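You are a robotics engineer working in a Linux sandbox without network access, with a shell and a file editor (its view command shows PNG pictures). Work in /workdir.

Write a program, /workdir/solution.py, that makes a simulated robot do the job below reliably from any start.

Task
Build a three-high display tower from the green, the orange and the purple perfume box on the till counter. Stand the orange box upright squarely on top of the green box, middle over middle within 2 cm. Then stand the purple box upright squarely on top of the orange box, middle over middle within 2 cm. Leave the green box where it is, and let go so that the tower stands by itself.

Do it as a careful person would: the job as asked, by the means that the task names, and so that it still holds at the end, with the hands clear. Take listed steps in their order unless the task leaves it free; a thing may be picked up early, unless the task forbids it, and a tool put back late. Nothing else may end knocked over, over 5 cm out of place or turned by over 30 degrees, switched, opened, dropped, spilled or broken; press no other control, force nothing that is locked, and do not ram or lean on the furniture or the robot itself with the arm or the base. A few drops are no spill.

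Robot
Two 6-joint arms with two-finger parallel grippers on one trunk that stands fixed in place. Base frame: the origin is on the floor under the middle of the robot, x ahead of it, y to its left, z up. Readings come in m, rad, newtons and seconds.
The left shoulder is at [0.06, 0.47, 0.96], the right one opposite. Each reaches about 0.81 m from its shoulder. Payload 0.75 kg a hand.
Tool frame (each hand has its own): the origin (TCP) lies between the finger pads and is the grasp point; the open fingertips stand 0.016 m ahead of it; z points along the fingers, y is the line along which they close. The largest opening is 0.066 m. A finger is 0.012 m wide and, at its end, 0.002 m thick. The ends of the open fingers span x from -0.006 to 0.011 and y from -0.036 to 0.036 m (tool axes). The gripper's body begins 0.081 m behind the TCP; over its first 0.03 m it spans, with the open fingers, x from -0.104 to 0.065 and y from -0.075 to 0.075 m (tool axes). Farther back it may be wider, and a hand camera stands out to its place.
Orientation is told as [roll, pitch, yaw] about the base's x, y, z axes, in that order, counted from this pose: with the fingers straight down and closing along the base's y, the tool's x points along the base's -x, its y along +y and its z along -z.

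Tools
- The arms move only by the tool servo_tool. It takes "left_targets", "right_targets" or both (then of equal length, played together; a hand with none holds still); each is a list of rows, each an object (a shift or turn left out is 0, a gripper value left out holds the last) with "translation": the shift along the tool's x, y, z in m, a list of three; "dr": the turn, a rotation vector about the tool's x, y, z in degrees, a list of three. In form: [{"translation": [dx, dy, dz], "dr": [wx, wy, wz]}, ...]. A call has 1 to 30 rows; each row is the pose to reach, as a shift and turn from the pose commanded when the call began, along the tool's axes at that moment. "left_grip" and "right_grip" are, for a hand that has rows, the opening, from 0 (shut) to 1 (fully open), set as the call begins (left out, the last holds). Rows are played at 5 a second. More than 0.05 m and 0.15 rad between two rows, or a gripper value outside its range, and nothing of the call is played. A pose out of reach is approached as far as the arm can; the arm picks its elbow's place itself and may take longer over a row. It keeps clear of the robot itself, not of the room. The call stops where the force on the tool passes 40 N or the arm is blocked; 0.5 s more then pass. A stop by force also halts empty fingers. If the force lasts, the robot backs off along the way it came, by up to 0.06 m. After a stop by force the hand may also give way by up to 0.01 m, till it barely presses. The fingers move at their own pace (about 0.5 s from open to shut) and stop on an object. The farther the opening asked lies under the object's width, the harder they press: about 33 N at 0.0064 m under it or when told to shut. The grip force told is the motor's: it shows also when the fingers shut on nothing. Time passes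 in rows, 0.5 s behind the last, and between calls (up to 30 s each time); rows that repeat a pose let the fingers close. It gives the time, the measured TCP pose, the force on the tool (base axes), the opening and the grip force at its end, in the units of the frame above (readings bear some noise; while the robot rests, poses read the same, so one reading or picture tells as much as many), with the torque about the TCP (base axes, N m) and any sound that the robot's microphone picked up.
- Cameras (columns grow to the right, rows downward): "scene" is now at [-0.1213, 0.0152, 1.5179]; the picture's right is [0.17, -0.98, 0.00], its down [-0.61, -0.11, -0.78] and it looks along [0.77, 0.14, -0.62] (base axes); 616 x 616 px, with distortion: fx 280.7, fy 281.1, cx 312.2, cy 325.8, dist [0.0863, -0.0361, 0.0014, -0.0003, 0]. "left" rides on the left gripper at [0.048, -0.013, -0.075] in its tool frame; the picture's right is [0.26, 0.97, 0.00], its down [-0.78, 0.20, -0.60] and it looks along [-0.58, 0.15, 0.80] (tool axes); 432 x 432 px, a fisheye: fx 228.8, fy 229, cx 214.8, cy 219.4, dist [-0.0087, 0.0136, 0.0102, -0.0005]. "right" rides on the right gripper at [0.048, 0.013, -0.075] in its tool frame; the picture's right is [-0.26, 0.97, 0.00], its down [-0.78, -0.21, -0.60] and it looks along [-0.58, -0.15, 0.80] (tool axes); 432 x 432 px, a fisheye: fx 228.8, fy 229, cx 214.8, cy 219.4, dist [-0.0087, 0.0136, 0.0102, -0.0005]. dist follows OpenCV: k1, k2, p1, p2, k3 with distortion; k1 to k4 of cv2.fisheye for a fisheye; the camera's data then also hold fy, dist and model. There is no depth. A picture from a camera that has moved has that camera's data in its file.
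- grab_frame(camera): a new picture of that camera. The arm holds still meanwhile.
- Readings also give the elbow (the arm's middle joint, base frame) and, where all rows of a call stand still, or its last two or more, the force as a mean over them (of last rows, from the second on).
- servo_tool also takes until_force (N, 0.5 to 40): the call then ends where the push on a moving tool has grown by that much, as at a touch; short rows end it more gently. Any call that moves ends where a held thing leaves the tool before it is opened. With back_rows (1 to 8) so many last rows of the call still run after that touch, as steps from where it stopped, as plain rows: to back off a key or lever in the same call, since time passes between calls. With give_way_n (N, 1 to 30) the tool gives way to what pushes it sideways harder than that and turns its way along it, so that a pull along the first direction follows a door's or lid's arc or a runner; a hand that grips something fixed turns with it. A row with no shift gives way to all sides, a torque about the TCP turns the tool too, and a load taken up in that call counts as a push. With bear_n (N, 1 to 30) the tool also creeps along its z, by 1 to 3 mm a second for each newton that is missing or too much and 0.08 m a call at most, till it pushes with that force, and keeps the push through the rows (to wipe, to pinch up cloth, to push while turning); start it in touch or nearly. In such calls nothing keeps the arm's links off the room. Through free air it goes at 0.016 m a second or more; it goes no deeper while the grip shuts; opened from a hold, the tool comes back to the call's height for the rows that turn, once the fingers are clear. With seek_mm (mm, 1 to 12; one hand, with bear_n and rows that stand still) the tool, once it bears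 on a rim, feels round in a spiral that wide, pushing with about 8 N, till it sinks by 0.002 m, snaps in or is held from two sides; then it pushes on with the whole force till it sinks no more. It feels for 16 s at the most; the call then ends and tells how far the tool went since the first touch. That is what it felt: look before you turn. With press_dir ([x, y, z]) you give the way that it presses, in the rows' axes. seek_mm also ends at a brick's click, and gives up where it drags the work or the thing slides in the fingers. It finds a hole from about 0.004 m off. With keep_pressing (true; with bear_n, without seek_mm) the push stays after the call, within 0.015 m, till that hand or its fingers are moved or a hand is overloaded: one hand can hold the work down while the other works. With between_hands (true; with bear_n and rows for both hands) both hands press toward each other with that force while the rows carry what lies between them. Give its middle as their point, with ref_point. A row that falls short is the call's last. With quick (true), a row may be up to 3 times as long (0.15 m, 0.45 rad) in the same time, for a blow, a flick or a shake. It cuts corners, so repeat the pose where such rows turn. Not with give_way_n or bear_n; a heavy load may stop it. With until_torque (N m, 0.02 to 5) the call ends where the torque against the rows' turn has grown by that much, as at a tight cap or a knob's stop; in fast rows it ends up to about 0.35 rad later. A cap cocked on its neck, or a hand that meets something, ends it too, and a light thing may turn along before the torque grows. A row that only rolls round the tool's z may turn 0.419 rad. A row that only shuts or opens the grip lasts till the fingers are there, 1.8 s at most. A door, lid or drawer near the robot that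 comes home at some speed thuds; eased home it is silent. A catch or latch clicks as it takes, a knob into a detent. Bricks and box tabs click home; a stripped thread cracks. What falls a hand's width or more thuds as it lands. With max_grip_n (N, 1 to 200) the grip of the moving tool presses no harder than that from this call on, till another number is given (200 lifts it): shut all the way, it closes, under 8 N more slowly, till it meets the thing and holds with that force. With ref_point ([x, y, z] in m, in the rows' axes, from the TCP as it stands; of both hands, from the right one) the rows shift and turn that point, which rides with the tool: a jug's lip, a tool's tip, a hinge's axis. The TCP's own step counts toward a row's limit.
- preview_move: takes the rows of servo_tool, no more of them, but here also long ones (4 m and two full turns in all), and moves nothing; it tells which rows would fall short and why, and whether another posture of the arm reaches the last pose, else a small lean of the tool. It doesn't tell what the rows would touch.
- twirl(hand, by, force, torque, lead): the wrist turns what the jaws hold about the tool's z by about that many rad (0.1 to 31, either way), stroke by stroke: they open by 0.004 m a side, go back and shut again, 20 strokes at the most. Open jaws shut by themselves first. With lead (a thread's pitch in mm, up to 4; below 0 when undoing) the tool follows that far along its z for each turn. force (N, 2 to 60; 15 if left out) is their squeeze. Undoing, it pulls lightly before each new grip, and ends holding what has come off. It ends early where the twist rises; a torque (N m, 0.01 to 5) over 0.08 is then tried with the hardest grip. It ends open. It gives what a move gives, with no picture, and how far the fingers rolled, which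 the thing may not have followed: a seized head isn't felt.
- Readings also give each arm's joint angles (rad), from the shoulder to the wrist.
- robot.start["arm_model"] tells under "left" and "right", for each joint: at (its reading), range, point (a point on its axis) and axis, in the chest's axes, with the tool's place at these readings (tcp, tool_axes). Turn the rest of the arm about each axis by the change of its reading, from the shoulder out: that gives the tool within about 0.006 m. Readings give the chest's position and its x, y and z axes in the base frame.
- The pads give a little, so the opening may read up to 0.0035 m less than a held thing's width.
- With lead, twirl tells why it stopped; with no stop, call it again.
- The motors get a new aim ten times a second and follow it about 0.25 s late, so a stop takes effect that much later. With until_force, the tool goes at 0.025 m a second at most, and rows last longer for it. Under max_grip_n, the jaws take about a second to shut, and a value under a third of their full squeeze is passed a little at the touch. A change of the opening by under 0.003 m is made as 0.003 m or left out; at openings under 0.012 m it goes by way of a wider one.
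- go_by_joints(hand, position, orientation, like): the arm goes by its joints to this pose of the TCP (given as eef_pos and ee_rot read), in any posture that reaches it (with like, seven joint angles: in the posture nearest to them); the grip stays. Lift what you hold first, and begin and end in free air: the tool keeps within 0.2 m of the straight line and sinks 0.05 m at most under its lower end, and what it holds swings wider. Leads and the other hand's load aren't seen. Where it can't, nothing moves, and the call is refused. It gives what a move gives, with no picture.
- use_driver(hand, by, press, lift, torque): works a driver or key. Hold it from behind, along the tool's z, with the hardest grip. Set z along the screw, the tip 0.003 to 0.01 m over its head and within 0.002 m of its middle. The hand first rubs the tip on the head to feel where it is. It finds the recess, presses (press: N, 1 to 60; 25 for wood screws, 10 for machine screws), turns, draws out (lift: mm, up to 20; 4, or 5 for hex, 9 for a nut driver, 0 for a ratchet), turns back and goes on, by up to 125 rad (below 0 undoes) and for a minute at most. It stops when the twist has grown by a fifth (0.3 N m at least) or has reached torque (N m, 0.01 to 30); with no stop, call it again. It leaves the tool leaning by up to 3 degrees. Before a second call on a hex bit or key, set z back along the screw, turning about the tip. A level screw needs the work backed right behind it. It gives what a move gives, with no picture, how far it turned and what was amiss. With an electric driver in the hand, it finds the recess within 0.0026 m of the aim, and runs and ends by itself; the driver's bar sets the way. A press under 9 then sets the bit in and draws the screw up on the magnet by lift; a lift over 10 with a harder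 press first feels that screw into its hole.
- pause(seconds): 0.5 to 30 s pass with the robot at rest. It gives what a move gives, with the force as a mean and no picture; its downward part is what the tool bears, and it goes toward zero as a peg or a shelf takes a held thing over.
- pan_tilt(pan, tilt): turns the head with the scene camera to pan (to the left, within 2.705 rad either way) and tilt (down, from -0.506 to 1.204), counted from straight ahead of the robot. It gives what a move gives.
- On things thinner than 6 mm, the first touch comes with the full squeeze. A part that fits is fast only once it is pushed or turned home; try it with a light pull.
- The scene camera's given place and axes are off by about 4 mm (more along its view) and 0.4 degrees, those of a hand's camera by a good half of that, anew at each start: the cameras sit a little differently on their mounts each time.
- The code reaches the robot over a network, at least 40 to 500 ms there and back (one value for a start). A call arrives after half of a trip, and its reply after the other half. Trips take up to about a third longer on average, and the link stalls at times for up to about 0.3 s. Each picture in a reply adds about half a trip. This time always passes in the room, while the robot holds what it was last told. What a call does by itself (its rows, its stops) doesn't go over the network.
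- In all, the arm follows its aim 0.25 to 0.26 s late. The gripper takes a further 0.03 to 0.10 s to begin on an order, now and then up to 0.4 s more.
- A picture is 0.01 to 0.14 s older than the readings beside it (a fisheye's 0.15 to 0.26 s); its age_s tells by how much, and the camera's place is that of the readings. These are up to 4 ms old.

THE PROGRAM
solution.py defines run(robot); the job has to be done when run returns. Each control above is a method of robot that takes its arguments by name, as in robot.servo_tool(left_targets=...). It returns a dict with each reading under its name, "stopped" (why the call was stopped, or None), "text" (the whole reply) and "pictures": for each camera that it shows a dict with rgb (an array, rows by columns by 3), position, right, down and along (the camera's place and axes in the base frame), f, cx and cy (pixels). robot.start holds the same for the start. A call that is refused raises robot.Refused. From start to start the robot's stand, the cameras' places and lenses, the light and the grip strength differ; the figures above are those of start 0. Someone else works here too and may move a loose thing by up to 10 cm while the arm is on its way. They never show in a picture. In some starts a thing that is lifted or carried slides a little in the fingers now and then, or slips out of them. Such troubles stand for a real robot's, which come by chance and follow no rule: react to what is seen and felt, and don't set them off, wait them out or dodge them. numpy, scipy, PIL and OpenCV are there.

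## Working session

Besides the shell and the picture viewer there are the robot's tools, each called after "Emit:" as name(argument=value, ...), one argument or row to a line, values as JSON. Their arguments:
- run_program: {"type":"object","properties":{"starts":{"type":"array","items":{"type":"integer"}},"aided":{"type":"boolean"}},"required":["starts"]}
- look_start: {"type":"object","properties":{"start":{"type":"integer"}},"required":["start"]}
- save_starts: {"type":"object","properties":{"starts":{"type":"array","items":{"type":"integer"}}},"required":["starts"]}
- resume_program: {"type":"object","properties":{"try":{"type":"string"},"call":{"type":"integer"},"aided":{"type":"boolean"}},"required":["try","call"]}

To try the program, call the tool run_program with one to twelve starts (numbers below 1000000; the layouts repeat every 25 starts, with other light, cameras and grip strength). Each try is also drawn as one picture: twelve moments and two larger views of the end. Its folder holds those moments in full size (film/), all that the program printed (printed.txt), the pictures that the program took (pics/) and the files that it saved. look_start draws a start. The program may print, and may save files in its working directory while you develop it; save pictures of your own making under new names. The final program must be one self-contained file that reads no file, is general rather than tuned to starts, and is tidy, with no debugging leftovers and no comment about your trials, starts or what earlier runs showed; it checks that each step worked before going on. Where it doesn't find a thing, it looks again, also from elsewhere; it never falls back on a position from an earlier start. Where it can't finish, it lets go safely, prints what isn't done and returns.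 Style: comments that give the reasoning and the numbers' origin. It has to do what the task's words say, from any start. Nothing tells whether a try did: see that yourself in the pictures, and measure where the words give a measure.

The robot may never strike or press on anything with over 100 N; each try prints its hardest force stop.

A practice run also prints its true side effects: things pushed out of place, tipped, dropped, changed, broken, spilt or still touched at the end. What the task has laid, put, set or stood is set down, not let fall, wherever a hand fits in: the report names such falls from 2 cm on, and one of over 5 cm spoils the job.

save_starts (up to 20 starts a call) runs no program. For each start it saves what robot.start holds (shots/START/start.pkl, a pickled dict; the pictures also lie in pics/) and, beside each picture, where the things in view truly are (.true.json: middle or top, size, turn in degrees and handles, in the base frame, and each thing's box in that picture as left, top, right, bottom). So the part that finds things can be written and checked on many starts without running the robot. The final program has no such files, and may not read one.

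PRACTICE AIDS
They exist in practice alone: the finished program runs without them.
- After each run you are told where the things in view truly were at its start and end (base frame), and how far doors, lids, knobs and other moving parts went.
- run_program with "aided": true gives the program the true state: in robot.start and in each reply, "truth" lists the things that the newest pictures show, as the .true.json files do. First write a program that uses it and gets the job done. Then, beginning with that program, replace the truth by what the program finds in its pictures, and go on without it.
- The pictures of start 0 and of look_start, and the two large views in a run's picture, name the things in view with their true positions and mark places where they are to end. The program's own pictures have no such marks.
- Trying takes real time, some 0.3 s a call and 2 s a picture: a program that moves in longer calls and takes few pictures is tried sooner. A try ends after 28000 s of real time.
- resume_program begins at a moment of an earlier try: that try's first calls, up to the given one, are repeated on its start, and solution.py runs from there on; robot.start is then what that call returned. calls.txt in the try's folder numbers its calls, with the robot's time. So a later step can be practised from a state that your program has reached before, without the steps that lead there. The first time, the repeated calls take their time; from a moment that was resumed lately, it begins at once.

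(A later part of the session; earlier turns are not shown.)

```bash
cd /workdir && cat src/c_arm.py src/d_track.py
```

```text
# -------------------------------------------------------------------------------------- arms

JOINTS = [0, 1, 3, 4, 5, 6]  # The third of the seven readings is no real joint.
SHOULDER, ELBOW, WRIST = 1, 2, 4
# On turning round, a joint stays put until its command has crossed a band of friction. These are
# four fifths of the measured bands (rad), so that making up for them does not overshoot.
FRICTION_BAND = np.array([0.004, 0.034, 0.014, 0.006, 0.007, 0.006])
# The elbow is straight at 0.2 rad and the wrist at 0; past that the arm would change its posture.
STRAIGHTEST_ELBOW, STRAIGHTEST_WRIST = 0.32, 0.2
# Hand travel per row, 5 rows a second (m): in free air, with a box, and close to a box.
BRISK, STEADY, GENTLE = 0.030, 0.018, 0.007
AS_READ = np.zeros(12)  # No error: the arm as its controller takes it to be.


class Arm:
    """One arm: its kinematics, its latest readings, and moves to true poses."""

    def __init__(self, robot, name):
        self.robot, self.name = robot, name
        model = robot.start["arm_model"][name]
        chest = frame(robot.start["chest position"], turn_of(np.array(robot.start["chest axes"]).T))
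        self.zero = np.array(model["at"])[JOINTS]
        self.limits = np.array(model["range"])[JOINTS] + [0.08, -0.08]
        self.limits[[ELBOW, WRIST], 0] = STRAIGHTEST_ELBOW, STRAIGHTEST_WRIST
        self.pivots = apply(chest, model["point"])[JOINTS]
        self.axes = np.array(model["axis"])[JOINTS] @ chest[:3, :3].T
        self.axes /= norm(self.axes, axis=1, keepdims=True)
        self.tool = chest @ frame(model["tcp"], turn_of(np.array(model["tool_axes"]).T))
        self.wrist = apply(inv(self.tool), self.pivots[WRIST])
        # In front of its shoulder the hand is 0.2 m over the till and out of the head camera's way.
        self.park_position = np.array([0.30, self.pivots[SHOULDER, 1], 1.22])

        # What the readings miss, as the hand camera tells it: an offset for each joint, then a shift
        # and a turn of the tool for all else.
        self.error = np.zeros(12)
        self.travel = 0.0  # How far the hand has gone since then.
        self.note(robot.start)
        self.forget_command(self.angles)

    def note(self, reply):
        self.angles = np.array(reply[f"{self.name}_joint angles"])[JOINTS]
        self.opening = reply[f"{self.name}_gripper_width"]
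        axes = Rotation.from_euler("xyz", reply[f"{self.name}_ee_rot"]).as_matrix() @ FINGERS_DOWN
        self.told_pose = frame(reply[f"{self.name}_eef_pos"], turn_of(axes))

    def forget_command(self, angles):
        """Start afresh from these commanded angles, not knowing which way each joint last went."""
        self.command, self.way = angles, np.zeros(6)

    @property
    def pose(self):
        """Where the tool truly is, as far as is known."""
        return self.pose_at(self.angles, self.error)

    def pose_at(self, angles, error):
        return self.forward(angles, error)[0]

    def forward(self, angles, error):
        """The tool's pose at these joint readings, and its Jacobian."""
        link, axes, pivots = np.eye(4), [], []
        for pivot, axis, angle in zip(self.pivots, self.axes, angles + error[:6] - self.zero):
            axes.append(link[:3, :3] @ axis)
            pivots.append(apply(link, pivot))
            step = frame(turn=axis * angle)
            step[:3, 3] = pivot - step[:3, :3] @ pivot
            link = link @ step
        pose = link @ self.tool @ frame(error[6:9], error[9:])
        return pose, np.hstack([np.cross(axes, pose[:3, 3] - pivots), axes]).T

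    def inverse(self, pose, error, seed, reluctance=1e-3):
        """Joint readings for a pose. reluctance is the miss (m) that a radian of motion is worth."""
        weights = np.r_[1, 1, 1, 0.2, 0.2, 0.2]  # The hand is 0.2 m long.
        angles = seed.copy()
        for _ in range(25):
            reached, jacobian = self.forward(angles, error)
            jacobian = jacobian * weights[:, None]
            miss = weights * gap(reached, pose)
            # A joint that is pushed against its limit stays there, and the others do what they can.
            pull = jacobian.T @ miss
            held = ((angles <= self.limits[:, 0]) & (pull < 0)) | ((angles >= self.limits[:, 1]) & (pull > 0))
            stiffness = reluctance**2 + 0.1 * norm(miss) + 1e3 * held
            step = np.linalg.solve(jacobian.T @ jacobian + np.diag(stiffness), pull + reluctance**2 * (seed - angles))
            angles = np.clip(angles + step, *self.limits.T)
            if norm(step) < 1e-4:
                break
        return angles

    def shoulder_to_wrist(self, pose):
        return apply(pose @ inv(frame(self.error[6:9], self.error[9:])), self.wrist) - self.pivots[SHOULDER]

    def stretch(self, pose):
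        """How far the wrist is from the shoulder with the tool at this true pose; 0.606 m at most."""
        return norm(self.shoulder_to_wrist(pose))

    def raised(self, pose, height):
        """The true pose lifted by the shoulder alone. That needs no more reach, and on the way
        down from it friction holds all other joints still."""
        shoulder, axis = self.pivots[SHOULDER], np.cross(self.shoulder_to_wrist(pose), [0, 0, 1])
        angle = height / norm(pose[:2, 3] - shoulder[:2])
        return frame(shoulder, axis / norm(axis) * angle) @ frame(-shoulder) @ pose

    def route(self, angles, goal, pace, reluctance=1e-3):
        """Joint angles, row by row, along a straight line with a soft start and end; None if
        the arm cannot follow it."""
        start = self.pose_at(angles, self.error)
        change = gap(start, goal)
        count = 1 + int(np.ceil(max(norm(change[:3]), 0.3 * norm(change[3:])) / pace))
        path = [angles]
        for share in (1 - np.cos(np.linspace(0, np.pi, count + 1)[1:])) / 2:
            pose = nudged(start, share * change)
            path.append(self.inverse(pose, self.error, path[-1], reluctance))
            miss = gap(self.pose_at(path[-1], self.error), pose)
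            # A leap in the angles means that the wrist would flip over.
            if norm(miss[:3]) > 0.012 or norm(miss[3:]) > 3 * DEG or np.abs(path[-1] - path[-2]).max() > 0.6:
                return None
        return path[1:]

    def move(self, goal, pace, reluctance=1e-3):
        """Go straight to a true pose, with each joint's command set ahead by its friction."""
        path = self.route(self.angles, goal, pace, reluctance)
        if path is None:
            raise Trouble(f"the {self.name} arm does not reach {np.round(goal[:3, 3], 2)}")
        sag = self.command - self.angles - self.way * FRICTION_BAND / 2
        commands, last = [], self.angles
        for angles in path:
            # Readings come in steps of 0.0017 rad; less than two of them is no reason to turn round.
            going = (np.abs(angles - last) > 0.003) | ((angles - last) * self.way > 0)
            self.way = np.where(going, np.sign(angles - last), self.way)
            last = np.where(going, angles, last)
            commands.append(last + sag + self.way * FRICTION_BAND / 2)
        self.play(commands)

    def lower_shoulder(self, angle):
        """Lower the shoulder alone, at about 15 mm a second at the hand."""
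        turn = np.eye(6)[SHOULDER]
        start = self.command + turn * (1 - self.way) * FRICTION_BAND / 2
        self.way[SHOULDER] = 1
        self.play([start + turn * part for part in np.linspace(0, angle, 2 + int(angle / 0.005))[1:]])

    def play(self, commands, **options):
        """Send joint commands as rows of servo_tool, within its limits of 0.05 m and 0.15 rad."""
        rows = [self.command]
        for command in commands:
            change = gap(self.pose_at(rows[-1], AS_READ), self.pose_at(command, AS_READ))
            count = 1 + int(max(norm(change[:3]) / 0.045, norm(change[3:]) / 0.135))
            rows.extend(np.linspace(rows[-1], command, count + 1)[1:])
        for first in range(1, len(rows), 30):
            batch = rows[first:first + 30]
            steps = [inv(self.pose_at(self.command, AS_READ)) @ self.pose_at(row, AS_READ) for row in batch]
            targets = [{"translation": s[:3, 3].tolist(), "dr": (turn_of(s) / DEG).tolist()} for s in steps]
            self.call(self.robot.servo_tool, **{f"{self.name}_targets": targets}, **options)
            self.command = batch[-1]

    def call(self, control, **arguments):
        """Use a control that moves the arm; a refusal or a stop is trouble."""
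        before = self.told_pose
        try:
            reply = control(**arguments)
        except self.robot.Refused as refusal:
            raise Trouble(f"a move of the {self.name} arm was refused ({refusal})") from refusal
        self.note(reply)
        self.travel += norm(gap(before, self.told_pose) * np.r_[1, 1, 1, 0.2, 0.2, 0.2])
        if reply["stopped"]:
            self.forget_command(self.angles)
            raise Trouble(f"the {self.name} arm was {reply['stopped']}")

    def set_fingers(self, opening, force):
        """Open (1) or shut (0) the fingers; under a force limit that takes them about a second."""
        self.play([self.command] * 8, **{f"{self.name}_grip": opening, "max_grip_n": force})

    def park(self):
        """Go to the parking pose by an absolute move, after which the command is known exactly."""
        self.call(self.robot.go_by_joints, hand=self.name, position=self.park_position.tolist(), orientation=[0, 0, 0])
        self.forget_command(self.inverse(tool_pose(self.park_position, 0, np.pi / 2), AS_READ, self.angles))



# ---------------------------------------------------------------------- tracking from the hand

# A box that is where it is thought to be shows 70 to 100 % of its outline, a moved one under half.
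WELL_SEEN = 0.6


def shares_of(fit):
    """For each box that is well in view, the share of its outline that was found."""
    return {colour: fit.matched[colour] / count for colour, count in fit.expected.items() if count >= 20}


class Tracker:
    """A Kalman filter over one arm's reading error and the boxes' poses, fed by its hand camera."""

    def __init__(self, arm, boxes):
        self.arm, self.boxes = arm, dict(boxes)
        self.held = None  # The colour in the fingers; that box's pose is kept in the tool's frame.
        self.part = {colour: slice(6 * i + 12, 6 * i + 18) for i, colour in enumerate(boxes)}
        # The large joints read wrong by about 1 degree, those of the wrist by 3. The head camera
        # places each box to 4 mm and 3 degrees, and its own mounting shifts them all by 8 mm.
        joints = np.array([1, 1, 1, 3, 3, 3]) * DEG
        resting = np.r_[0.004, 0.004, 0.0005, 0.2 * DEG, 0.2 * DEG, 3 * DEG]
        self.covariance = np.diag(np.r_[joints, spread(0.004, 1), np.tile(resting, len(boxes))] ** 2)
        self.covariance[12:, 12:] += np.tile(np.diag([0.008, 0.008, 0, 0, 0, 0]) ** 2, (len(boxes),) * 2)

    def where(self, colour):
        return self.arm.pose @ self.boxes[colour] if colour == self.held else self.boxes[colour]

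    def all_boxes(self):
        return {colour: self.where(colour) for colour in self.boxes}

    def hold(self, colour):
        """Let a box ride with the tool from now on, or with None leave the held one where it is."""
        changed = colour or self.held
        pose = self.where(changed)
        self.boxes[changed] = inv(self.arm.pose) @ pose if colour else pose
        self.held = colour
        # A box shifts a little as the fingers shut or open.
        part = self.part[changed]
        self.covariance[part, :] = self.covariance[:, part] = 0
        self.covariance[part, part] = np.diag(spread(0.004, 3) ** 2)

    def look(self):
        """Take a picture and update all poses; if nothing fits, nothing is changed. Returns the
        boxes that are seen in their places, and those that are plainly gone from them."""
        arm = self.arm
        view = View(arm.robot.grab_frame(camera=arm.name)["pictures"][arm.name])
        mount = inv(arm.told_pose) @ view.pose
        view.block_fingers(mount, arm.opening)
        if self.held:
            self.follow_slide(view, mount)

        def poses_for(change):
            world = inv(arm.pose_at(arm.angles, arm.error + change[:12]) @ mount)
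            return {colour: (inv(mount) if colour == self.held else world) @ nudged(pose, change[self.part[colour]])
                    for colour, pose in self.boxes.items()}

        # What the joint offsets leave drifts by some 2 mm and 0.6 degrees in 0.1 m. Boxes at rest stay put.
        way = min(arm.travel, 0.25)
        drift = [np.zeros(6), spread(0.0007 + 0.012 * way, 0.2 + 4 * way)]
        drift += [spread(0.005, 5) if colour == self.held else np.r_[3e-4, 3e-4, 1e-5, 1e-4, 1e-4, 0.2 * DEG]
                  for colour in self.boxes]
        covariance = self.covariance + np.diag(np.concatenate(drift) ** 2)
        fit = fit_outlines(view, poses_for, covariance)
        if min(shares_of(fit).values(), default=0) < WELL_SEEN:
            second = fit_outlines(view, poses_for, covariance, self.rough_turn(view, poses_for))
            fit = max(fit, second, key=lambda each: sum(each.matched.values()) - each.surprise)
        seen = {colour for colour, share in shares_of(fit).items() if share >= WELL_SEEN}
        astray = shares_of(fit).keys() - seen
        # A shadow or a reflection may swallow one edge, which has up to 30 points.
        gone = {colour for colour in astray if fit.expected[colour] - fit.matched[colour] > 40}

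        # A box that is not where it was must not pull at the others.
        if astray:
            for colour in astray:
                view.mask[colour] = np.zeros_like(view.clear)
            fit = fit_outlines(view, poses_for, covariance, fit.change)
        # Beyond 6 standard deviations, it is not the hand that is off: a box has been moved.
        if not seen or fit.surprise > 6**2:
            return seen & {self.held}, gone | seen - {self.held}
        arm.error = arm.error + fit.change[:12]
        self.boxes = {colour: nudged(pose, fit.change[self.part[colour]]) for colour, pose in self.boxes.items()}
        self.covariance, arm.travel = fit.covariance, 0.0
        return seen, gone

    def rough_turn(self, view, poses_for):
        """The turn of the hand that lays the boxes best over their colours, for when they are
        farther off than the search for edges goes."""
        inner = lattice([-0.45] * 3, [0.45] * 3, 0.3)
        reward = {colour: view.mask[colour] - 0.3 * view.clear for colour in self.boxes}

        def hits(change):
            return sum(sample(reward[colour], view.project(apply(pose, inner * SIZE[colour]))).sum()
                       for colour, pose in poses_for(change).items())

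        # The turns are about the wrist.
        changes = [np.r_[np.zeros(6), np.cross(self.arm.wrist, turn), turn, np.zeros(6 * len(self.boxes))]
                   for turn in lattice((-8, -8, 0), (8, 8, 0), 1.6) * DEG]
        return max(changes, key=hits)

    def follow_slide(self, view, mount):
        """If the held box has left its outline, search for it farther down and swung round the pads."""
        colour, best_share = self.held, 0.0
        before, down = self.boxes[colour], -self.arm.pose[2, :3]
        for drop, swing in itertools.product((0, 0.012, 0.024, 0.036, 0.048), (0, -12, 12, -24)):
            guess = frame(turn=(0, -swing * DEG, 0)) @ frame(drop * down) @ before
            fit = fit_outlines(view, lambda change: {colour: inv(mount) @ nudged(guess, change)},
                               np.diag([0.008, 0.002, 0.008, 2 * DEG, 8 * DEG, 2 * DEG]) ** 2)
            share = fit.matched[colour] / max(fit.expected[colour], 30)
            if share > best_share:
                self.boxes[colour], best_share = nudged(guess, fit.change), share
            if share > 0.85:
                break
        if best_share < WELL_SEEN:
            self.boxes[colour] = before

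    def confirm(self, *colours):
        """Look, and insist that these boxes are seen where they should be and that none is gone."""
        seen, gone = self.look()
        for colour in sorted(gone | set(colours) - seen):
            raise Trouble(f"the hand camera does not show the {colour} box where it should be")
```

```bash
cd /workdir && cat src/e_plan.py src/f_task.py
```

```text
# ---------------------------------------------------------------------------------- planning

LONGEST_STRETCH = 0.600  # 4 mm short of what the straightest elbow gives.
LIFT = 0.028  # Clears the flat things on the counter, also if the arm falls 10 mm short.
HOVER = 0.035  # A box comes in this far over its seat: the arm may stray by 10 mm, and the box may slide.

# A grip: the fingers' dip below the level, how far behind the box's near face the pads sit, and
# the hand's heading from the box's. A few degrees of skew do no harm and gain reach.
Grip = namedtuple("Grip", "dip depth skew")
# spot is a pose on the counter, or None for the tower; twist is the box's heading there from the
# lower box's. The box comes to the tower from the given side (1 is left), along the counter or high.
Plan = namedtuple("Plan", "arm colour grip spot twist side high")


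def grasp_pose(colour, box, grip):
    """The tool's pose on an upright box. Held low, the box leaves the hand camera a view of what
    is under it; the gripper's body stays 14 mm above the box's foot."""
    height = max(0.050, 0.014 + BODY_BELOW * np.cos(grip.dip) - BODY_BACK * np.sin(grip.dip))
    pads = beside(box, ahead=grip.depth - SIZE[colour][0] / 2, up=height - SIZE[colour][2] / 2)
    return tool_pose(pads[:3, 3], heading_of(box) + grip.skew, grip.dip)


def standoff_pose(grasp, grip):
    """Short of the grasp, with the fingertips 22 mm before the box, or above it if they point down."""
    if grip.dip > 45 * DEG:
        return grasp @ frame((0, 0, -0.09))
    return beside(grasp, ahead=-(grip.depth + FINGERTIP + 0.022), up=0.012)


def lookout_pose(arm, box, grasp):
    """Above the boxes' tops and far enough back for the hand camera to see the whole box. If
    that is out of reach, the hand swings round the box toward its own shoulder."""
    swings = np.array([0, 10, -10, 20, -20, 30, -30, 45, -45]) * DEG
    poses = [beside(tool_pose(box[:3, 3], heading_of(grasp) + swing, 35 * DEG), ahead=-0.13, up=0.12)
             for swing in swings]
    return next((pose for pose in poses if arm.stretch(pose) < 0.58), min(poses, key=arm.stretch))


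def seat_pose(colour, boxes, spot, twist):
    """Where the box is to stand."""
    if spot is not None:
        return spot
    lower = STANDS_ON[colour]
    rise = (SIZE[lower][2] + SIZE[colour][2]) / 2
    return frame(boxes[lower][:3, 3] + [0, 0, rise], (0, 0, heading_of(boxes[lower]) + twist))


def carry_stops(plan, boxes):
    """The box's poses on its way, from lifted off its place to the last stop before its seat.
    For the tower that stop is before and beside it, where the hand camera sees past the held box."""
    box, seat = boxes[plan.colour], seat_pose(plan.colour, boxes, plan.spot, plan.twist)
    if plan.spot is None:
        last = beside(seat, ahead=-0.095 * np.cos(plan.grip.skew), left=0.06 * plan.side)
    else:
        last = beside(seat, up=LIFT)
    stops = [beside(box, up=LIFT)]
    if plan.high:
        tallest = max(foot_of(c, pose) + height_of(c, pose) for c, pose in boxes.items() if c != plan.colour)
        stops.append(beside(box, up=max(0, tallest - foot_of(plan.colour, box)) + HOVER))
    return [*stops, beside(last, up=stops[-1][2, 3] - last[2, 3]), last]


def clearance(arm, angles, poses, points, obstacles):
    """The least distance between the obstacles and points on the tool on the way through the
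    poses (-1 if the arm cannot go it), and the angles at its end."""
    least = np.inf
    for goal in poses:
        path = arm.route(angles, goal, BRISK)
        if path is None:
            return -1, angles
        for angles in path:
            swept = apply(arm.pose_at(angles, arm.error), points)
            least = min([least] + [distance_to_box(colour, pose, swept) for colour, pose in obstacles.items()])
    return least, angles


def plan_clearance(plan, boxes):
    """The least clearance that the hand and its load have all through a plan."""
    arm, colour, box = plan.arm, plan.colour, boxes[plan.colour]
    others = {c: pose for c, pose in boxes.items() if c != colour}
    grasp = grasp_pose(colour, box, plan.grip)
    hold = inv(box) @ grasp
    stops = [stop @ hold for stop in carry_stops(plan, boxes)]
    goal = seat_pose(colour, boxes, plan.spot, plan.twist) @ hold
    empty = hand_points(FULL_OPENING)
    load = apply(inv(hold), lattice(-SIZE[colour] / 2, SIZE[colour] / 2, 0.02))
    loaded = np.vstack([hand_points(SIZE[colour][1]), load])
    legs = [([lookout_pose(arm, box, grasp), standoff_pose(grasp, plan.grip)], empty, boxes),
            ([grasp, stops[0]], empty, others),
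            ([*stops[1:], beside(stops[-1], up=HOVER), arm.raised(goal, HOVER)], loaded, others),
            ([goal, standoff_pose(goal, plan.grip)], empty, others)]
    least, angles = np.inf, arm.angles
    for leg in legs:
        distance, angles = clearance(arm, angles, *leg)
        least = min(least, distance)
        if least <= 0:
            break
    return least


def strain(arm, pose):
    """A cost that grows over the last 25 mm of the arm's reach, or as the hand turns to face the robot."""
    stretch, heading = arm.stretch(pose), abs(heading_of(pose))
    if stretch > LONGEST_STRETCH or heading > 120 * DEG:
        return np.inf
    return (max(0, stretch - 0.575) / 0.012) ** 2 + heading


def grips_for(arm, colour, box):
    """The grips within an arm's reach, each with its cost and the tool's pose in the box's frame.
    The best one dips by 25 degrees and holds the box near its middle, where its weight has no lever."""
    options = []
    for dip, depth, skew, end in itertools.product((10, 15, 20, 25, 35, 55, 75), (0.028, 0.022, 0.016),
                                                   (0, 3, -3, 6, -6), (0, 180)):
        grip = Grip(dip * DEG, depth, (skew + end) * DEG)
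        grasp = grasp_pose(colour, box, grip)
        cost = strain(arm, grasp) + abs(dip - 25) / 10 + (0.028 - depth) / 0.010 + abs(skew) / 4
        if np.isfinite(cost):
            options.append((cost, grip, inv(box) @ grasp))
    return options


def clearest_plan(options, boxes):
    """The cheapest of the (cost, plan) options with 12 mm of clearance, else the clearest with 4 mm."""
    fallback, fallback_clearance, tried = None, 0.004, set()
    for _, plan in sorted(options, key=lambda option: option[0]):
        # Plans that differ only in the grip's details would fail alike.
        kind = (plan.arm, plan.grip.dip, plan.grip.skew > np.pi / 2, id(plan.spot), plan.side, plan.high)
        if kind in tried:
            continue
        tried.add(kind)
        distance = plan_clearance(plan, boxes)
        if distance > 0.012:
            return plan
        if distance > fallback_clearance:
            fallback, fallback_clearance = plan, distance
        if len(tried) == 40:
            break
    return fallback


def tower_options(arms, boxes, colour, twists):
    """All (cost, plan) within reach that put a box on the tower, with one of these twists (degrees)."""
    box, options = boxes[colour], []
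    for arm in arms:
        for (cost, grip, hold), twist, end in itertools.product(grips_for(arm, colour, box), twists, (0, 180)):
            seat = seat_pose(colour, boxes, None, (twist + end) * DEG)
            total = cost + strain(arm, seat @ hold) + abs(twist) / 1.5
            if np.isfinite(total):
                near = 1 if (inv(seat) @ box)[1, 3] > 0 else -1
                options += [(total + 0.5 * high + (side != near), Plan(arm, colour, grip, None, (twist + end) * DEG, side, high))
                            for side in (1, -1) for high in (False, True)]
    return options


def free_spots(view, boxes, colour):
    """Poses for a box on bare counter that leave room for the hand beside the other boxes."""
    bare = bare_counter(view, boxes)
    patch = lattice((-0.05, -0.04, 0), (0.05, 0.04, 0), 0.01)
    spots = []
    for place in lattice((0.30, -0.30, COUNTER_Z), (0.57, 0.30, COUNTER_Z), 0.03):
        apart = all(norm(place[:2] - pose[:2, 3]) > 0.11 for c, pose in boxes.items() if c != colour)
        if apart and sample(bare, view.project(apply(inv(view.pose), place + patch))).mean() > 0.9:
            spots.append(frame(place + [0, 0, SIZE[colour][2] / 2]))
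    return spots


def counter_options(arms, boxes, colour, spots):
    """All (cost, plan) within reach that stand a box on one of the spots, the first ones preferred."""
    options = []
    for arm in arms:
        for (cost, grip, hold), (rank, spot) in itertools.product(grips_for(arm, colour, boxes[colour]), enumerate(spots)):
            seat = spot @ frame(turn=(0, 0, np.pi)) if grip.skew > np.pi / 2 else spot
            total = cost + strain(arm, seat @ hold) + 0.3 * rank
            if np.isfinite(total):
                options += [(total + high, Plan(arm, colour, grip, seat, 0, 0, high)) for high in (False, True)]
    return options


def plan_move(arms, view, boxes, colour):
    """A plan that puts a box squarely on the tower. If no arm reaches both places, one that brings
    it to a spot from where an arm does. Failing that, one that sets it askew."""
    square = (0, 2, -2)
    plan = clearest_plan(tower_options(arms, boxes, colour, square), boxes)
    if plan is None:
        # Both arms reach farthest toward each other close to the robot's middle line.
        spots = sorted(free_spots(view, boxes, colour), key=lambda spot: abs(spot[1, 3]) + 0.5 * spot[0, 3])
        good = (spot for spot in spots[:24:2] if tower_options(arms, {**boxes, colour: spot}, colour, square))
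        plan = clearest_plan(counter_options(arms, boxes, colour, list(itertools.islice(good, 6))), boxes)
    if plan is None:
        plan = clearest_plan(tower_options(arms, boxes, colour, (5, -5, 10, -10, 20, -20, 30, -30)), boxes)
    return plan


# ---------------------------------------------------------------------------- handling a box

GRIP_FORCE = 20  # N; holds a box with its weight 2 cm off the pads, and does not dent the card.


def settle(arm, goal, along, across, degrees):
    """Work off what friction has left of a move, to the tolerances given (across: also in height)."""
    for _ in range(4):
        miss = gap(arm.pose, goal)
        ahead, left, up = apply(frame(turn=(0, 0, -heading_of(goal))), miss[:3])
        if abs(ahead) < along and abs(left) < across and abs(up) < along and norm(miss[3:]) < degrees * DEG:
            return
        arm.move(goal, GENTLE, reluctance=0.04)


def has_box(arm, colour):
    """Whether the fingers stand at the box's width; the pads give by up to 3.5 mm."""
    return abs(arm.opening - SIZE[colour][1]) < 0.005


def check_grip(tracker):
    if not has_box(tracker.arm, tracker.held):
        raise Trouble(f"the {tracker.held} box has left the fingers")


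def check_hold(tracker):
    """Make sure that the box is still in the fingers, and note how it sits there now."""
    check_grip(tracker)
    if tracker.held not in tracker.look()[0]:
        raise Trouble(f"the hand camera does not show how the {tracker.held} box sits in the fingers")


def pick_up(tracker, plan):
    """Close in on the box in two steps, with a look after each, then grip it."""
    arm, colour = plan.arm, plan.colour

    def grasp():
        return grasp_pose(colour, tracker.where(colour), plan.grip)

    arm.move(standoff_pose(grasp(), plan.grip), STEADY)
    tracker.confirm(colour)
    # The open fingers leave 12 mm on each side of the box.
    settle(arm, standoff_pose(grasp(), plan.grip), along=0.008, across=0.003, degrees=2)
    arm.move(grasp(), GENTLE)
    tracker.confirm(colour)
    settle(arm, grasp(), along=0.004, across=0.002, degrees=1.5)
    arm.set_fingers(0, GRIP_FORCE)
    if not has_box(arm, colour):
        raise Trouble(f"the fingers did not close on the {colour} box")
    tracker.hold(colour)


def carry(tracker, plan, trail):
    """Bring the held box to the last stop before its seat, with a look at each stop. The stops
    that it has passed are added to trail."""
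    arm, colour = plan.arm, plan.colour
    gripped = inv(tracker.boxes[colour])[:3, 3]
    stops = carry_stops(plan, tracker.all_boxes())
    for stop in stops:
        # A box that has slid by a pad's width is gripped anew before it goes any higher.
        if norm(inv(tracker.boxes[colour])[:3, 3] - gripped) > 0.012:
            raise Trouble(f"the {colour} box has slid in the fingers")
        arm.move(stop @ inv(tracker.boxes[colour]), STEADY if trail else GENTLE)
        trail.append(stop)
        check_grip(tracker)
        tracker.confirm(colour, *([STANDS_ON[colour]] if plan.spot is None and stop is stops[-1] else []))


def touch_down(tracker, seat):
    """Lower the box by the shoulder until the arm stops following. The soft joints press with
    only about half a newton per millimetre, which the force reading would never show."""
    arm, colour = tracker.arm, tracker.held
    lever = norm(arm.pose[:2, 3] - arm.pivots[SHOULDER, :2])

    def height():
        return foot_of(colour, tracker.where(colour)) - foot_of(colour, seat())

    lag = 0.0
    while lag < 0.03 and height() > -0.015:
        before, step = arm.pose[2, 3], np.clip(height() + 0.001, 0.005, 0.012)
        arm.lower_shoulder(step / lever)
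        check_grip(tracker)
        short = step - (before - arm.pose[2, 3])
        lag += max(0, short)
        if short > 0.003 or height() < -0.005:
            tracker.look()
            # Friction can hold the arm back as well, so after a small lag the picture has to agree closely.
            if short > 0.003 and height() < 0.002 + lag / 3:
                return
    raise Trouble(f"the {colour} box does not come to rest on its seat")


def set_down(tracker, seat, trail):
    """Stand the held box at the pose seat(), which sharpens with each look."""
    arm, colour = tracker.arm, tracker.held

    def over_seat(height):
        return arm.raised(seat() @ inv(tracker.boxes[colour]), height)

    # The box has to be seen well above the seat's edge before it crosses it.
    for _ in range(3):
        short = foot_of(colour, seat()) + HOVER - foot_of(colour, tracker.where(colour))
        if short < 0.012:
            break
        arm.move(beside(arm.pose, up=short), STEADY)
        check_hold(tracker)
    else:
        raise Trouble(f"the {colour} box does not rise over its seat")
    trail.append(tracker.where(colour))
    arm.move(over_seat(HOVER), STEADY)
    trail.append(tracker.where(colour))
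    check_hold(tracker)
    arm.move(over_seat(0.010), GENTLE, reluctance=0.04)
    check_hold(tracker)
    settle(arm, over_seat(0.008), along=0.006, across=0.003, degrees=1.5)
    miss = gap(seat(), tracker.where(colour))
    # Half of the 2 cm allowed; a box that leans by less than 6 degrees rocks back onto its foot.
    if norm(miss[:2]) > 0.010 or norm(miss[3:5]) > 6 * DEG:
        raise Trouble(f"the {colour} box cannot be brought over its seat in this grip")
    touch_down(tracker, seat)


def put_back(tracker, origin, trail):
    """Take a box that is still held back along its trail and stand it where it came from,
    unless it has slid down onto the counter already."""
    arm, colour = tracker.arm, tracker.held
    if not colour or not has_box(arm, colour):
        return
    tracker.look()
    if foot_of(colour, tracker.where(colour)) < COUNTER_Z + 0.004:
        return
    while trail:
        arm.move(trail.pop() @ inv(tracker.boxes[colour]), STEADY)
        tracker.look()
    touch_down(tracker, lambda: origin)


def let_go(tracker):
    arm = tracker.arm
    if arm.opening < FULL_OPENING - 0.003:
        arm.set_fingers(1, GRIP_FORCE)
    if arm.opening < FULL_OPENING - 0.006:
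        raise Trouble("the fingers did not open")
    if tracker.held:
        tracker.hold(None)


def withdraw(tracker, grip):
    """Draw the open fingers straight back from whatever is between them, then park the arm."""
    arm = tracker.arm
    arm.move(standoff_pose(arm.pose, grip), GENTLE)
    park = tool_pose(arm.park_position, 0, np.pi / 2)
    ways = [[beside(arm.pose, ahead=-back, up=max(0, z - arm.pose[2, 3])), park]
            for back, z in ((0.07, 1.10), (0.12, 1.10), (0.07, 1.20), (0.07, 1.03), (0.0, 1.20), (0.0, 1.10))]
    points, boxes = hand_points(FULL_OPENING), tracker.all_boxes()
    way = max(ways, key=lambda poses: min(0.025, clearance(arm, arm.angles, poses, points, boxes)[0]))
    arm.move(way[0], STEADY)
    arm.move(way[1], BRISK)
    arm.park()


def persist(step, *arguments):
    """Give a step that has no way back up to three goes. Returns whether it worked."""
    for _ in range(3):
        try:
            step(*arguments)
            return True
        except Trouble as trouble:
            print(f"Once more, as {trouble}.")
    return False


def move_box(plan, boxes):
    """Carry out a plan, or as much of it as works. Returns whether the hand is empty and parked."""
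    arm, colour, box = plan.arm, plan.colour, boxes[plan.colour]
    tracker, trail = Tracker(arm, boxes), []
    try:
        arm.move(lookout_pose(arm, box, grasp_pose(colour, box, plan.grip)), BRISK)
        tracker.confirm(colour)
        if plan.spot is None:
            # With the reading error known, the reach can be judged to a few millimetres.
            boxes = tracker.all_boxes()
            twist = (plan.twist / DEG + 90) % 180 - 90
            plan = clearest_plan(tower_options([arm], boxes, colour, {0, 2, -2, 4, -4, twist}), boxes) or plan
        pick_up(tracker, plan)
        carry(tracker, plan, trail)
        set_down(tracker, lambda: seat_pose(colour, tracker.boxes, plan.spot, plan.twist), trail)
    except Trouble as trouble:
        print(f"Starting over, as {trouble}.")
        persist(put_back, tracker, box, trail)
    return persist(let_go, tracker) and persist(withdraw, tracker, plan.grip)


# ----------------------------------------------------------------------------------- the job

def survey(robot):
    """Find all three boxes with the head camera, turning the head if one is missing."""
    sightings = []
    for pan, tilt in ((0, 0.7), (0.4, 0.85), (-0.4, 0.85), (0.7, 0.5), (-0.7, 0.5)):
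        robot.pan_tilt(pan=pan, tilt=tilt)
        view = View(robot.grab_frame(camera="scene")["pictures"]["scene"])
        sightings.append((view, find_boxes(view, SIZE)))
        if len(sightings[-1][1]) == len(SIZE):
            break
    return max(sightings, key=lambda sighting: len(sighting[1]))


def upright(pose):
    return pose[2, 2] > 0.9


def offset_of(colour, boxes):
    """How far a box's middle is beside that of the box under it; infinite if it does not stand on it."""
    if colour not in boxes or STANDS_ON[colour] not in boxes:
        return np.inf
    miss = gap(seat_pose(colour, boxes, None, 0), boxes[colour])
    return norm(miss[:2]) if upright(boxes[colour]) and abs(miss[2]) < 0.01 else np.inf


def run(robot):
    arms = [Arm(robot, name) for name in ("left", "right")]
    ready = all([persist(arm.park) for arm in arms])
    for turns_left in reversed(range(16)):
        view, boxes = survey(robot)
        # The head camera measures an offset to about 4 mm, so 15 mm keeps within the 2 cm allowed.
        undone = [colour for colour in STANDS_ON if offset_of(colour, boxes) > 0.015]
        if not (undone and ready and turns_left):
            break
        needed = (undone[0], STANDS_ON[undone[0]])
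        if not all(colour in boxes and upright(boxes[colour]) for colour in needed):
            break
        plan = plan_move(arms, view, boxes, undone[0])
        if plan is None:
            break
        ready = move_box(plan, boxes)
    for colour in undone:
        print(f"Not done: the {colour} box does not stand on the middle of the {STANDS_ON[colour]} one.")
    if not undone:
        print("The tower stands.")
```

```bash
cd /workdir && cat src/z_debug.py dev/shuffle_tail.py dev/sum.sh dev/tr.sh; dev/sum.sh 011
```

```text
# ---- development tail
import pickle as _pk, traceback as _tb
def _fmt(d): return '['+' '.join(f'{v*1e3:.1f}' for v in d[:3])+' | '+' '.join(f'{np.degrees(v):.1f}' for v in d[3:])+']'
_OUT=[]; _LOG=[]; _S={'n':0}
def _p(*a): _OUT.append(' '.join(map(str,a)))
_print=print
def print(*a): _p('>>',*a); _print(*a)
def _truth(r): return ' '.join(f"({t['centre'][0]*1e3:.0f},{t['centre'][1]*1e3:.0f},{t['centre'][2]*1e3:.0f} y{t.get('yaw')} t{t.get('tilt')})" for t in r.get('truth',[]) if 'perf' in t['name'])
class _Proxy:
    def __init__(s,r): s._r=r; s.start=r.start; s.Refused=r.Refused
    def __getattr__(s,n):
        def f(**k):
            r=getattr(s._r,n)(**k); _LOG.append((n,k,r))
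            if n=='servo_tool':
                h='left' if 'left_targets' in k else 'right'
                _S['last']=f"t{r['t']} F{norm(r[h+'_contact_force']):.0f} w{r[h+'_gripper_width']} g{r[h+'_grip_force']} {r['stopped'] or ''} "+' '.join(f'{a}:{r[a]}' for a in r if 'sound' in a or 'hear' in a)
                if r['stopped'] or h+'_grip' in k: _p('  call',h,k.get(h+'_grip'),_S['last'])
            if n=='grab_frame':
                t=_truth(r)
                if t and t!=_S.get('t'): _p('    truth',t)
                _S['t']=t
            return r
        return f
def _draw(view,poses,tag):
    k=2; im=cv2.resize(np.ascontiguousarray(view.lens['rgb'][:,:,::-1]),None,fx=k,fy=k)
    for c,T in poses.items():
        for u,v in view.project(apply(T,outline(c,T,.003 if view.fisheye else .008)[0])): cv2.circle(im,(int(round((u+.5)*k-.5)),int(round((v+.5)*k-.5))),1,(0,0,255),-1)
    im=np.ascontiguousarray(im[::-1,::-1]) if view.fisheye else im[184:1048,184:1048].copy()
    _S['n']+=1; cv2.putText(im,str(_S['n']),(10,850),0,1.5,(0,255,255),3); cv2.imwrite(f"v{_S['n']:03d}.jpg",im)
_look=Tracker.look
def _l(s,*a,**k):
    s.debug=None
    try: return _look(s,*a,**k)
    finally:
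        view,pf,fit=_S['fit']; _draw(view,pf,'')
        x=''
        c=s.held or max(s.boxes,key=lambda c:s.boxes[c][2,3])
        if c in STANDS_ON and s.where(c)[2,3]>1.04: x='rel'+_fmt(gap(beside(s.where(STANDS_ON[c]),up=(SIZE[c][2]+SIZE[STANDS_ON[c]][2])/2),s.where(c)))
        if s.held: x+=' pads'+str(np.round(inv(s.boxes[s.held])[:3,3]*1e3).astype(int))+' dip%.1f'%np.degrees(np.arcsin(-s.boxes[s.held][2,2]))
        _p('look',_S['n'],'err',_fmt(gap(s.arm.pose_at(s.arm.angles,AS_READ),s.arm.pose)),'s%.0f'%fit.surprise,' '.join(f'{c[0]}{fit.matched[c]}/{fit.expected[c]}' for c in fit.matched),x)
Tracker.look=_l
_fo=fit_outlines
def fit_outlines(view,poses_for,*a,**k):
    fit=_fo(view,poses_for,*a,**k); _S['fit']=(view,poses_for(fit.change),fit); return fit
_mv=Arm.move
def _m(s,goal,*a,**k):
    try: return _mv(s,goal,*a,**k)
    finally: _p('  move',s.name[0],np.round(goal[:3,3],3),'r%.3f'%s.stretch(goal),'miss',_fmt(gap(goal,s.pose)),_S.get('last'))
Arm.move=_m
_fb=find_boxes
def find_boxes(view,*a,**k):
    B=_fb(view,*a,**k); _draw(view,{c:inv(view.pose)@T for c,T in B.items()},'')
    _p('survey',_S['n'],*[c[0]+_fmt(gap(np.eye(4),T)) for c,T in B.items()]); return B
_run=run
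def run(robot):
    try: _run(_Proxy(robot))
    except Exception: print(_tb.format_exc()[-500:])
    finally:
        open('trace.txt','w').write('\n'.join(_OUT)+'\n'); _pk.dump((robot.start,_LOG),open('log.pkl','wb'))
_cp=clearest_plan
def clearest_plan(*a):
    p=_cp(*a)
    _p('plan',p and (p.arm.name,p.colour,round(p.grip.dip/DEG),p.grip.depth,round(p.grip.skew/DEG),None if p.spot is None else np.round(p.spot[:2,3],2),round(p.twist/DEG),p.side,p.high)); return p
_ls=Arm.lower_shoulder
def _l2(s,a):
    z=s.pose[2,3]; _ls(s,a); _p('  lower %.0f mrad sunk %.1f lead %.0f'%(a*1e3,(z-s.pose[2,3])*1e3,(s.command-s.angles)[1]*1e3),_S.get('last'))
Arm.lower_shoulder=_l2

# ---- scenario: displace one box with the robot, then start from the stale survey
_job=_run
def _run(robot):
    global survey
    rng=np.random.default_rng(int(robot.start['pictures']['scene']['f']*1000))
    arms=[Arm(robot,n) for n in('left','right')]
    for a in arms: a.park()
    view,boxes=survey(robot); bare=bare_counter(view,boxes)
    for _ in range(200):
        c=rng.choice(['orange','orange','purple','green']); a=rng.uniform(0,2*np.pi); d=rng.uniform(.03,.10); yaw=rng.uniform(-25,25)*DEG*(c!='green' or .5)
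        spot=frame(boxes[c][:3,3]+[d*np.cos(a),d*np.sin(a),0],(0,0,yaw))
        g=boxes['green'][:3,3]
        if not(-.11<spot[0,3]-g[0]<.05) or any(norm(spot[:2,3]-p[:2,3])<.085 for k,p in boxes.items() if k!=c) or norm(spot[:2,3]-g[:2]-[-.11,-.22])<.06: continue
        plan=_cp(counter_options(arms,boxes,c,[spot]),boxes)
        if plan: break
    print('SETUP',c,np.round((spot[:2,3]-boxes[c][:2,3])*1e3),round(yaw/DEG))
    move_box(plan,boxes); _p('SETUP DONE')
    real=survey; st=[1]
    def survey(r):
        v,b=real(r)
        if st and (c!='purple' or offset_of('orange',b)<.02): st.pop(); b={**b,c:boxes[c]}
        return v,b
    _job(robot)
#!/bin/bash
# one line per try: pad positions through each hold, troubles, peak force
for d in /workdir/runs/$1*/; do
python3 - $d <<'P'
import sys,re
o=[];F=0;last=None
for l in open(sys.argv[1]+'trace.txt'):
    F=max([F]+[int(x) for x in re.findall(r' F(\d+)',l)])
    if l.startswith('survey'): o.append('|'); last=None
    m=re.search(r'pads\[ *(-?\d+) +(-?\d+) +(-?\d+)\] dip(-?[\d.]+)',l)
    if m: o.append(f'{m[3]}/{float(m[4]):.0f}')
    if l.startswith('>>'): o.append('<'+l[3:].strip()[-60:]+'>')
print(sys.argv[1].split('/')[-2],'F',F,' '.join(o))
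P
done
#!/bin/bash
# compact trace
cat /workdir/runs/$1*/trace.txt | sed -e 's/ w0.0661 g-\?0.[0-9]//; s/ y-\?0.0 t0//g; s/  */ /g'
011_start0 F 35 | <SETUP orange [-44.  26.] -8> 2/25 2/25 7/26 10/27 10/27 10/27 10/27 | <hand camera does not show the orange box where it should be.> | 3/25 7/27 7/28 7/28 12/31 12/30 12/30 | 16/10 16/10 17/12 17/12 17/12 17/12 17/12 | <The tower stands.>
011_start1 F 30 | <SETUP orange [-60.  42.] 8> 1/26 1/25 1/25 1/25 1/25 1/25 | <hand camera does not show the orange box where it should be.> | 6/24 6/24 6/24 6/25 6/25 7/25 6/25 | 3/25 2/25 2/25 2/25 8/28 8/28 8/28 | <The tower stands.>
011_start2 F 30 | <SETUP purple [-12. -52.] -11> 26/25 <Starting over, as the purple box has slid in the fingers.> 26/25 | 2/25 6/27 5/27 6/27 6/27 7/27 6/27 | 4/25 50/24 <Starting over, as the purple box has slid in the fingers.> 60/24 | 2/25 2/24 <g left the tool; the commanded pose is now the measured one.> | 24/25 <Starting over, as the purple box has slid in the fingers.> 24/24 | 1/25 1/24 6/27 8/28 9/29 8/29 8/29 | <The tower stands.>
011_start3 F 35 | <SETUP green [18. 30.] 6> < hand camera does not show the green box where it should be.> | 36/15 <Starting over, as the orange box has slid in the fingers.> 36/15 | 7/15 7/15 7/15 7/15 7/15 6/15 7/14 | 39/9 <Starting over, as the purple box has slid in the fingers.> 39/9 | 14/10 15/10 14/10 14/10 14/10 14/10 15/10 14/9 | <The tower stands.>
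011_start4 F 34 | <SETUP orange [56. 50.] 7> 16/10 16/10 16/10 16/10 16/10 16/10 16/10 | <hand camera does not show the orange box where it should be.> | 13/11 14/11 14/11 14/11 14/11 14/11 14/10 | 0/25 0/25 0/25 0/25 0/25 1/25 0/24 | <The tower stands.>
011_start5 F 33 | <SETUP orange [-48.  11.] 4> 2/25 2/25 2/25 2/25 1/25 2/25 | <hand camera does not show the orange box where it should be.> | -1/25 28/24 <Starting over, as the orange box has slid in the fingers.> 28/24 | 17/24 <Starting over, as the orange box has slid in the fingers.> 17/24 17/24 17/24 17/24 | 26/24 <Starting over, as the orange box has slid in the fingers.> 26/24 | 19/25 <Starting over, as the orange box has slid in the fingers.> 19/24 | 4/24 4/24 8/26 8/26 8/26 8/26 8/26 7/26 | 1/26 1/25 2/26 2/26 4/28 3/28 4/28 | <The tower stands.>
011_start6 F 32 | <SETUP green [-22.  27.] -2> < hand camera does not show the green box where it should be.> | 8/15 8/15 8/15 8/15 8/15 8/15 8/14 | 13/10 13/10 13/10 13/10 13/10 13/10 13/10 | <The tower stands.>
011_start7 F 29 | <SETUP green [-66.  17.] -3> < hand camera does not show the green box where it should be.> | 4/20 3/20 3/20 3/20 3/20 4/20 3/20 | 1/25 1/25 0/25 1/25 1/25 1/25 1/25 | <The tower stands.>
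```

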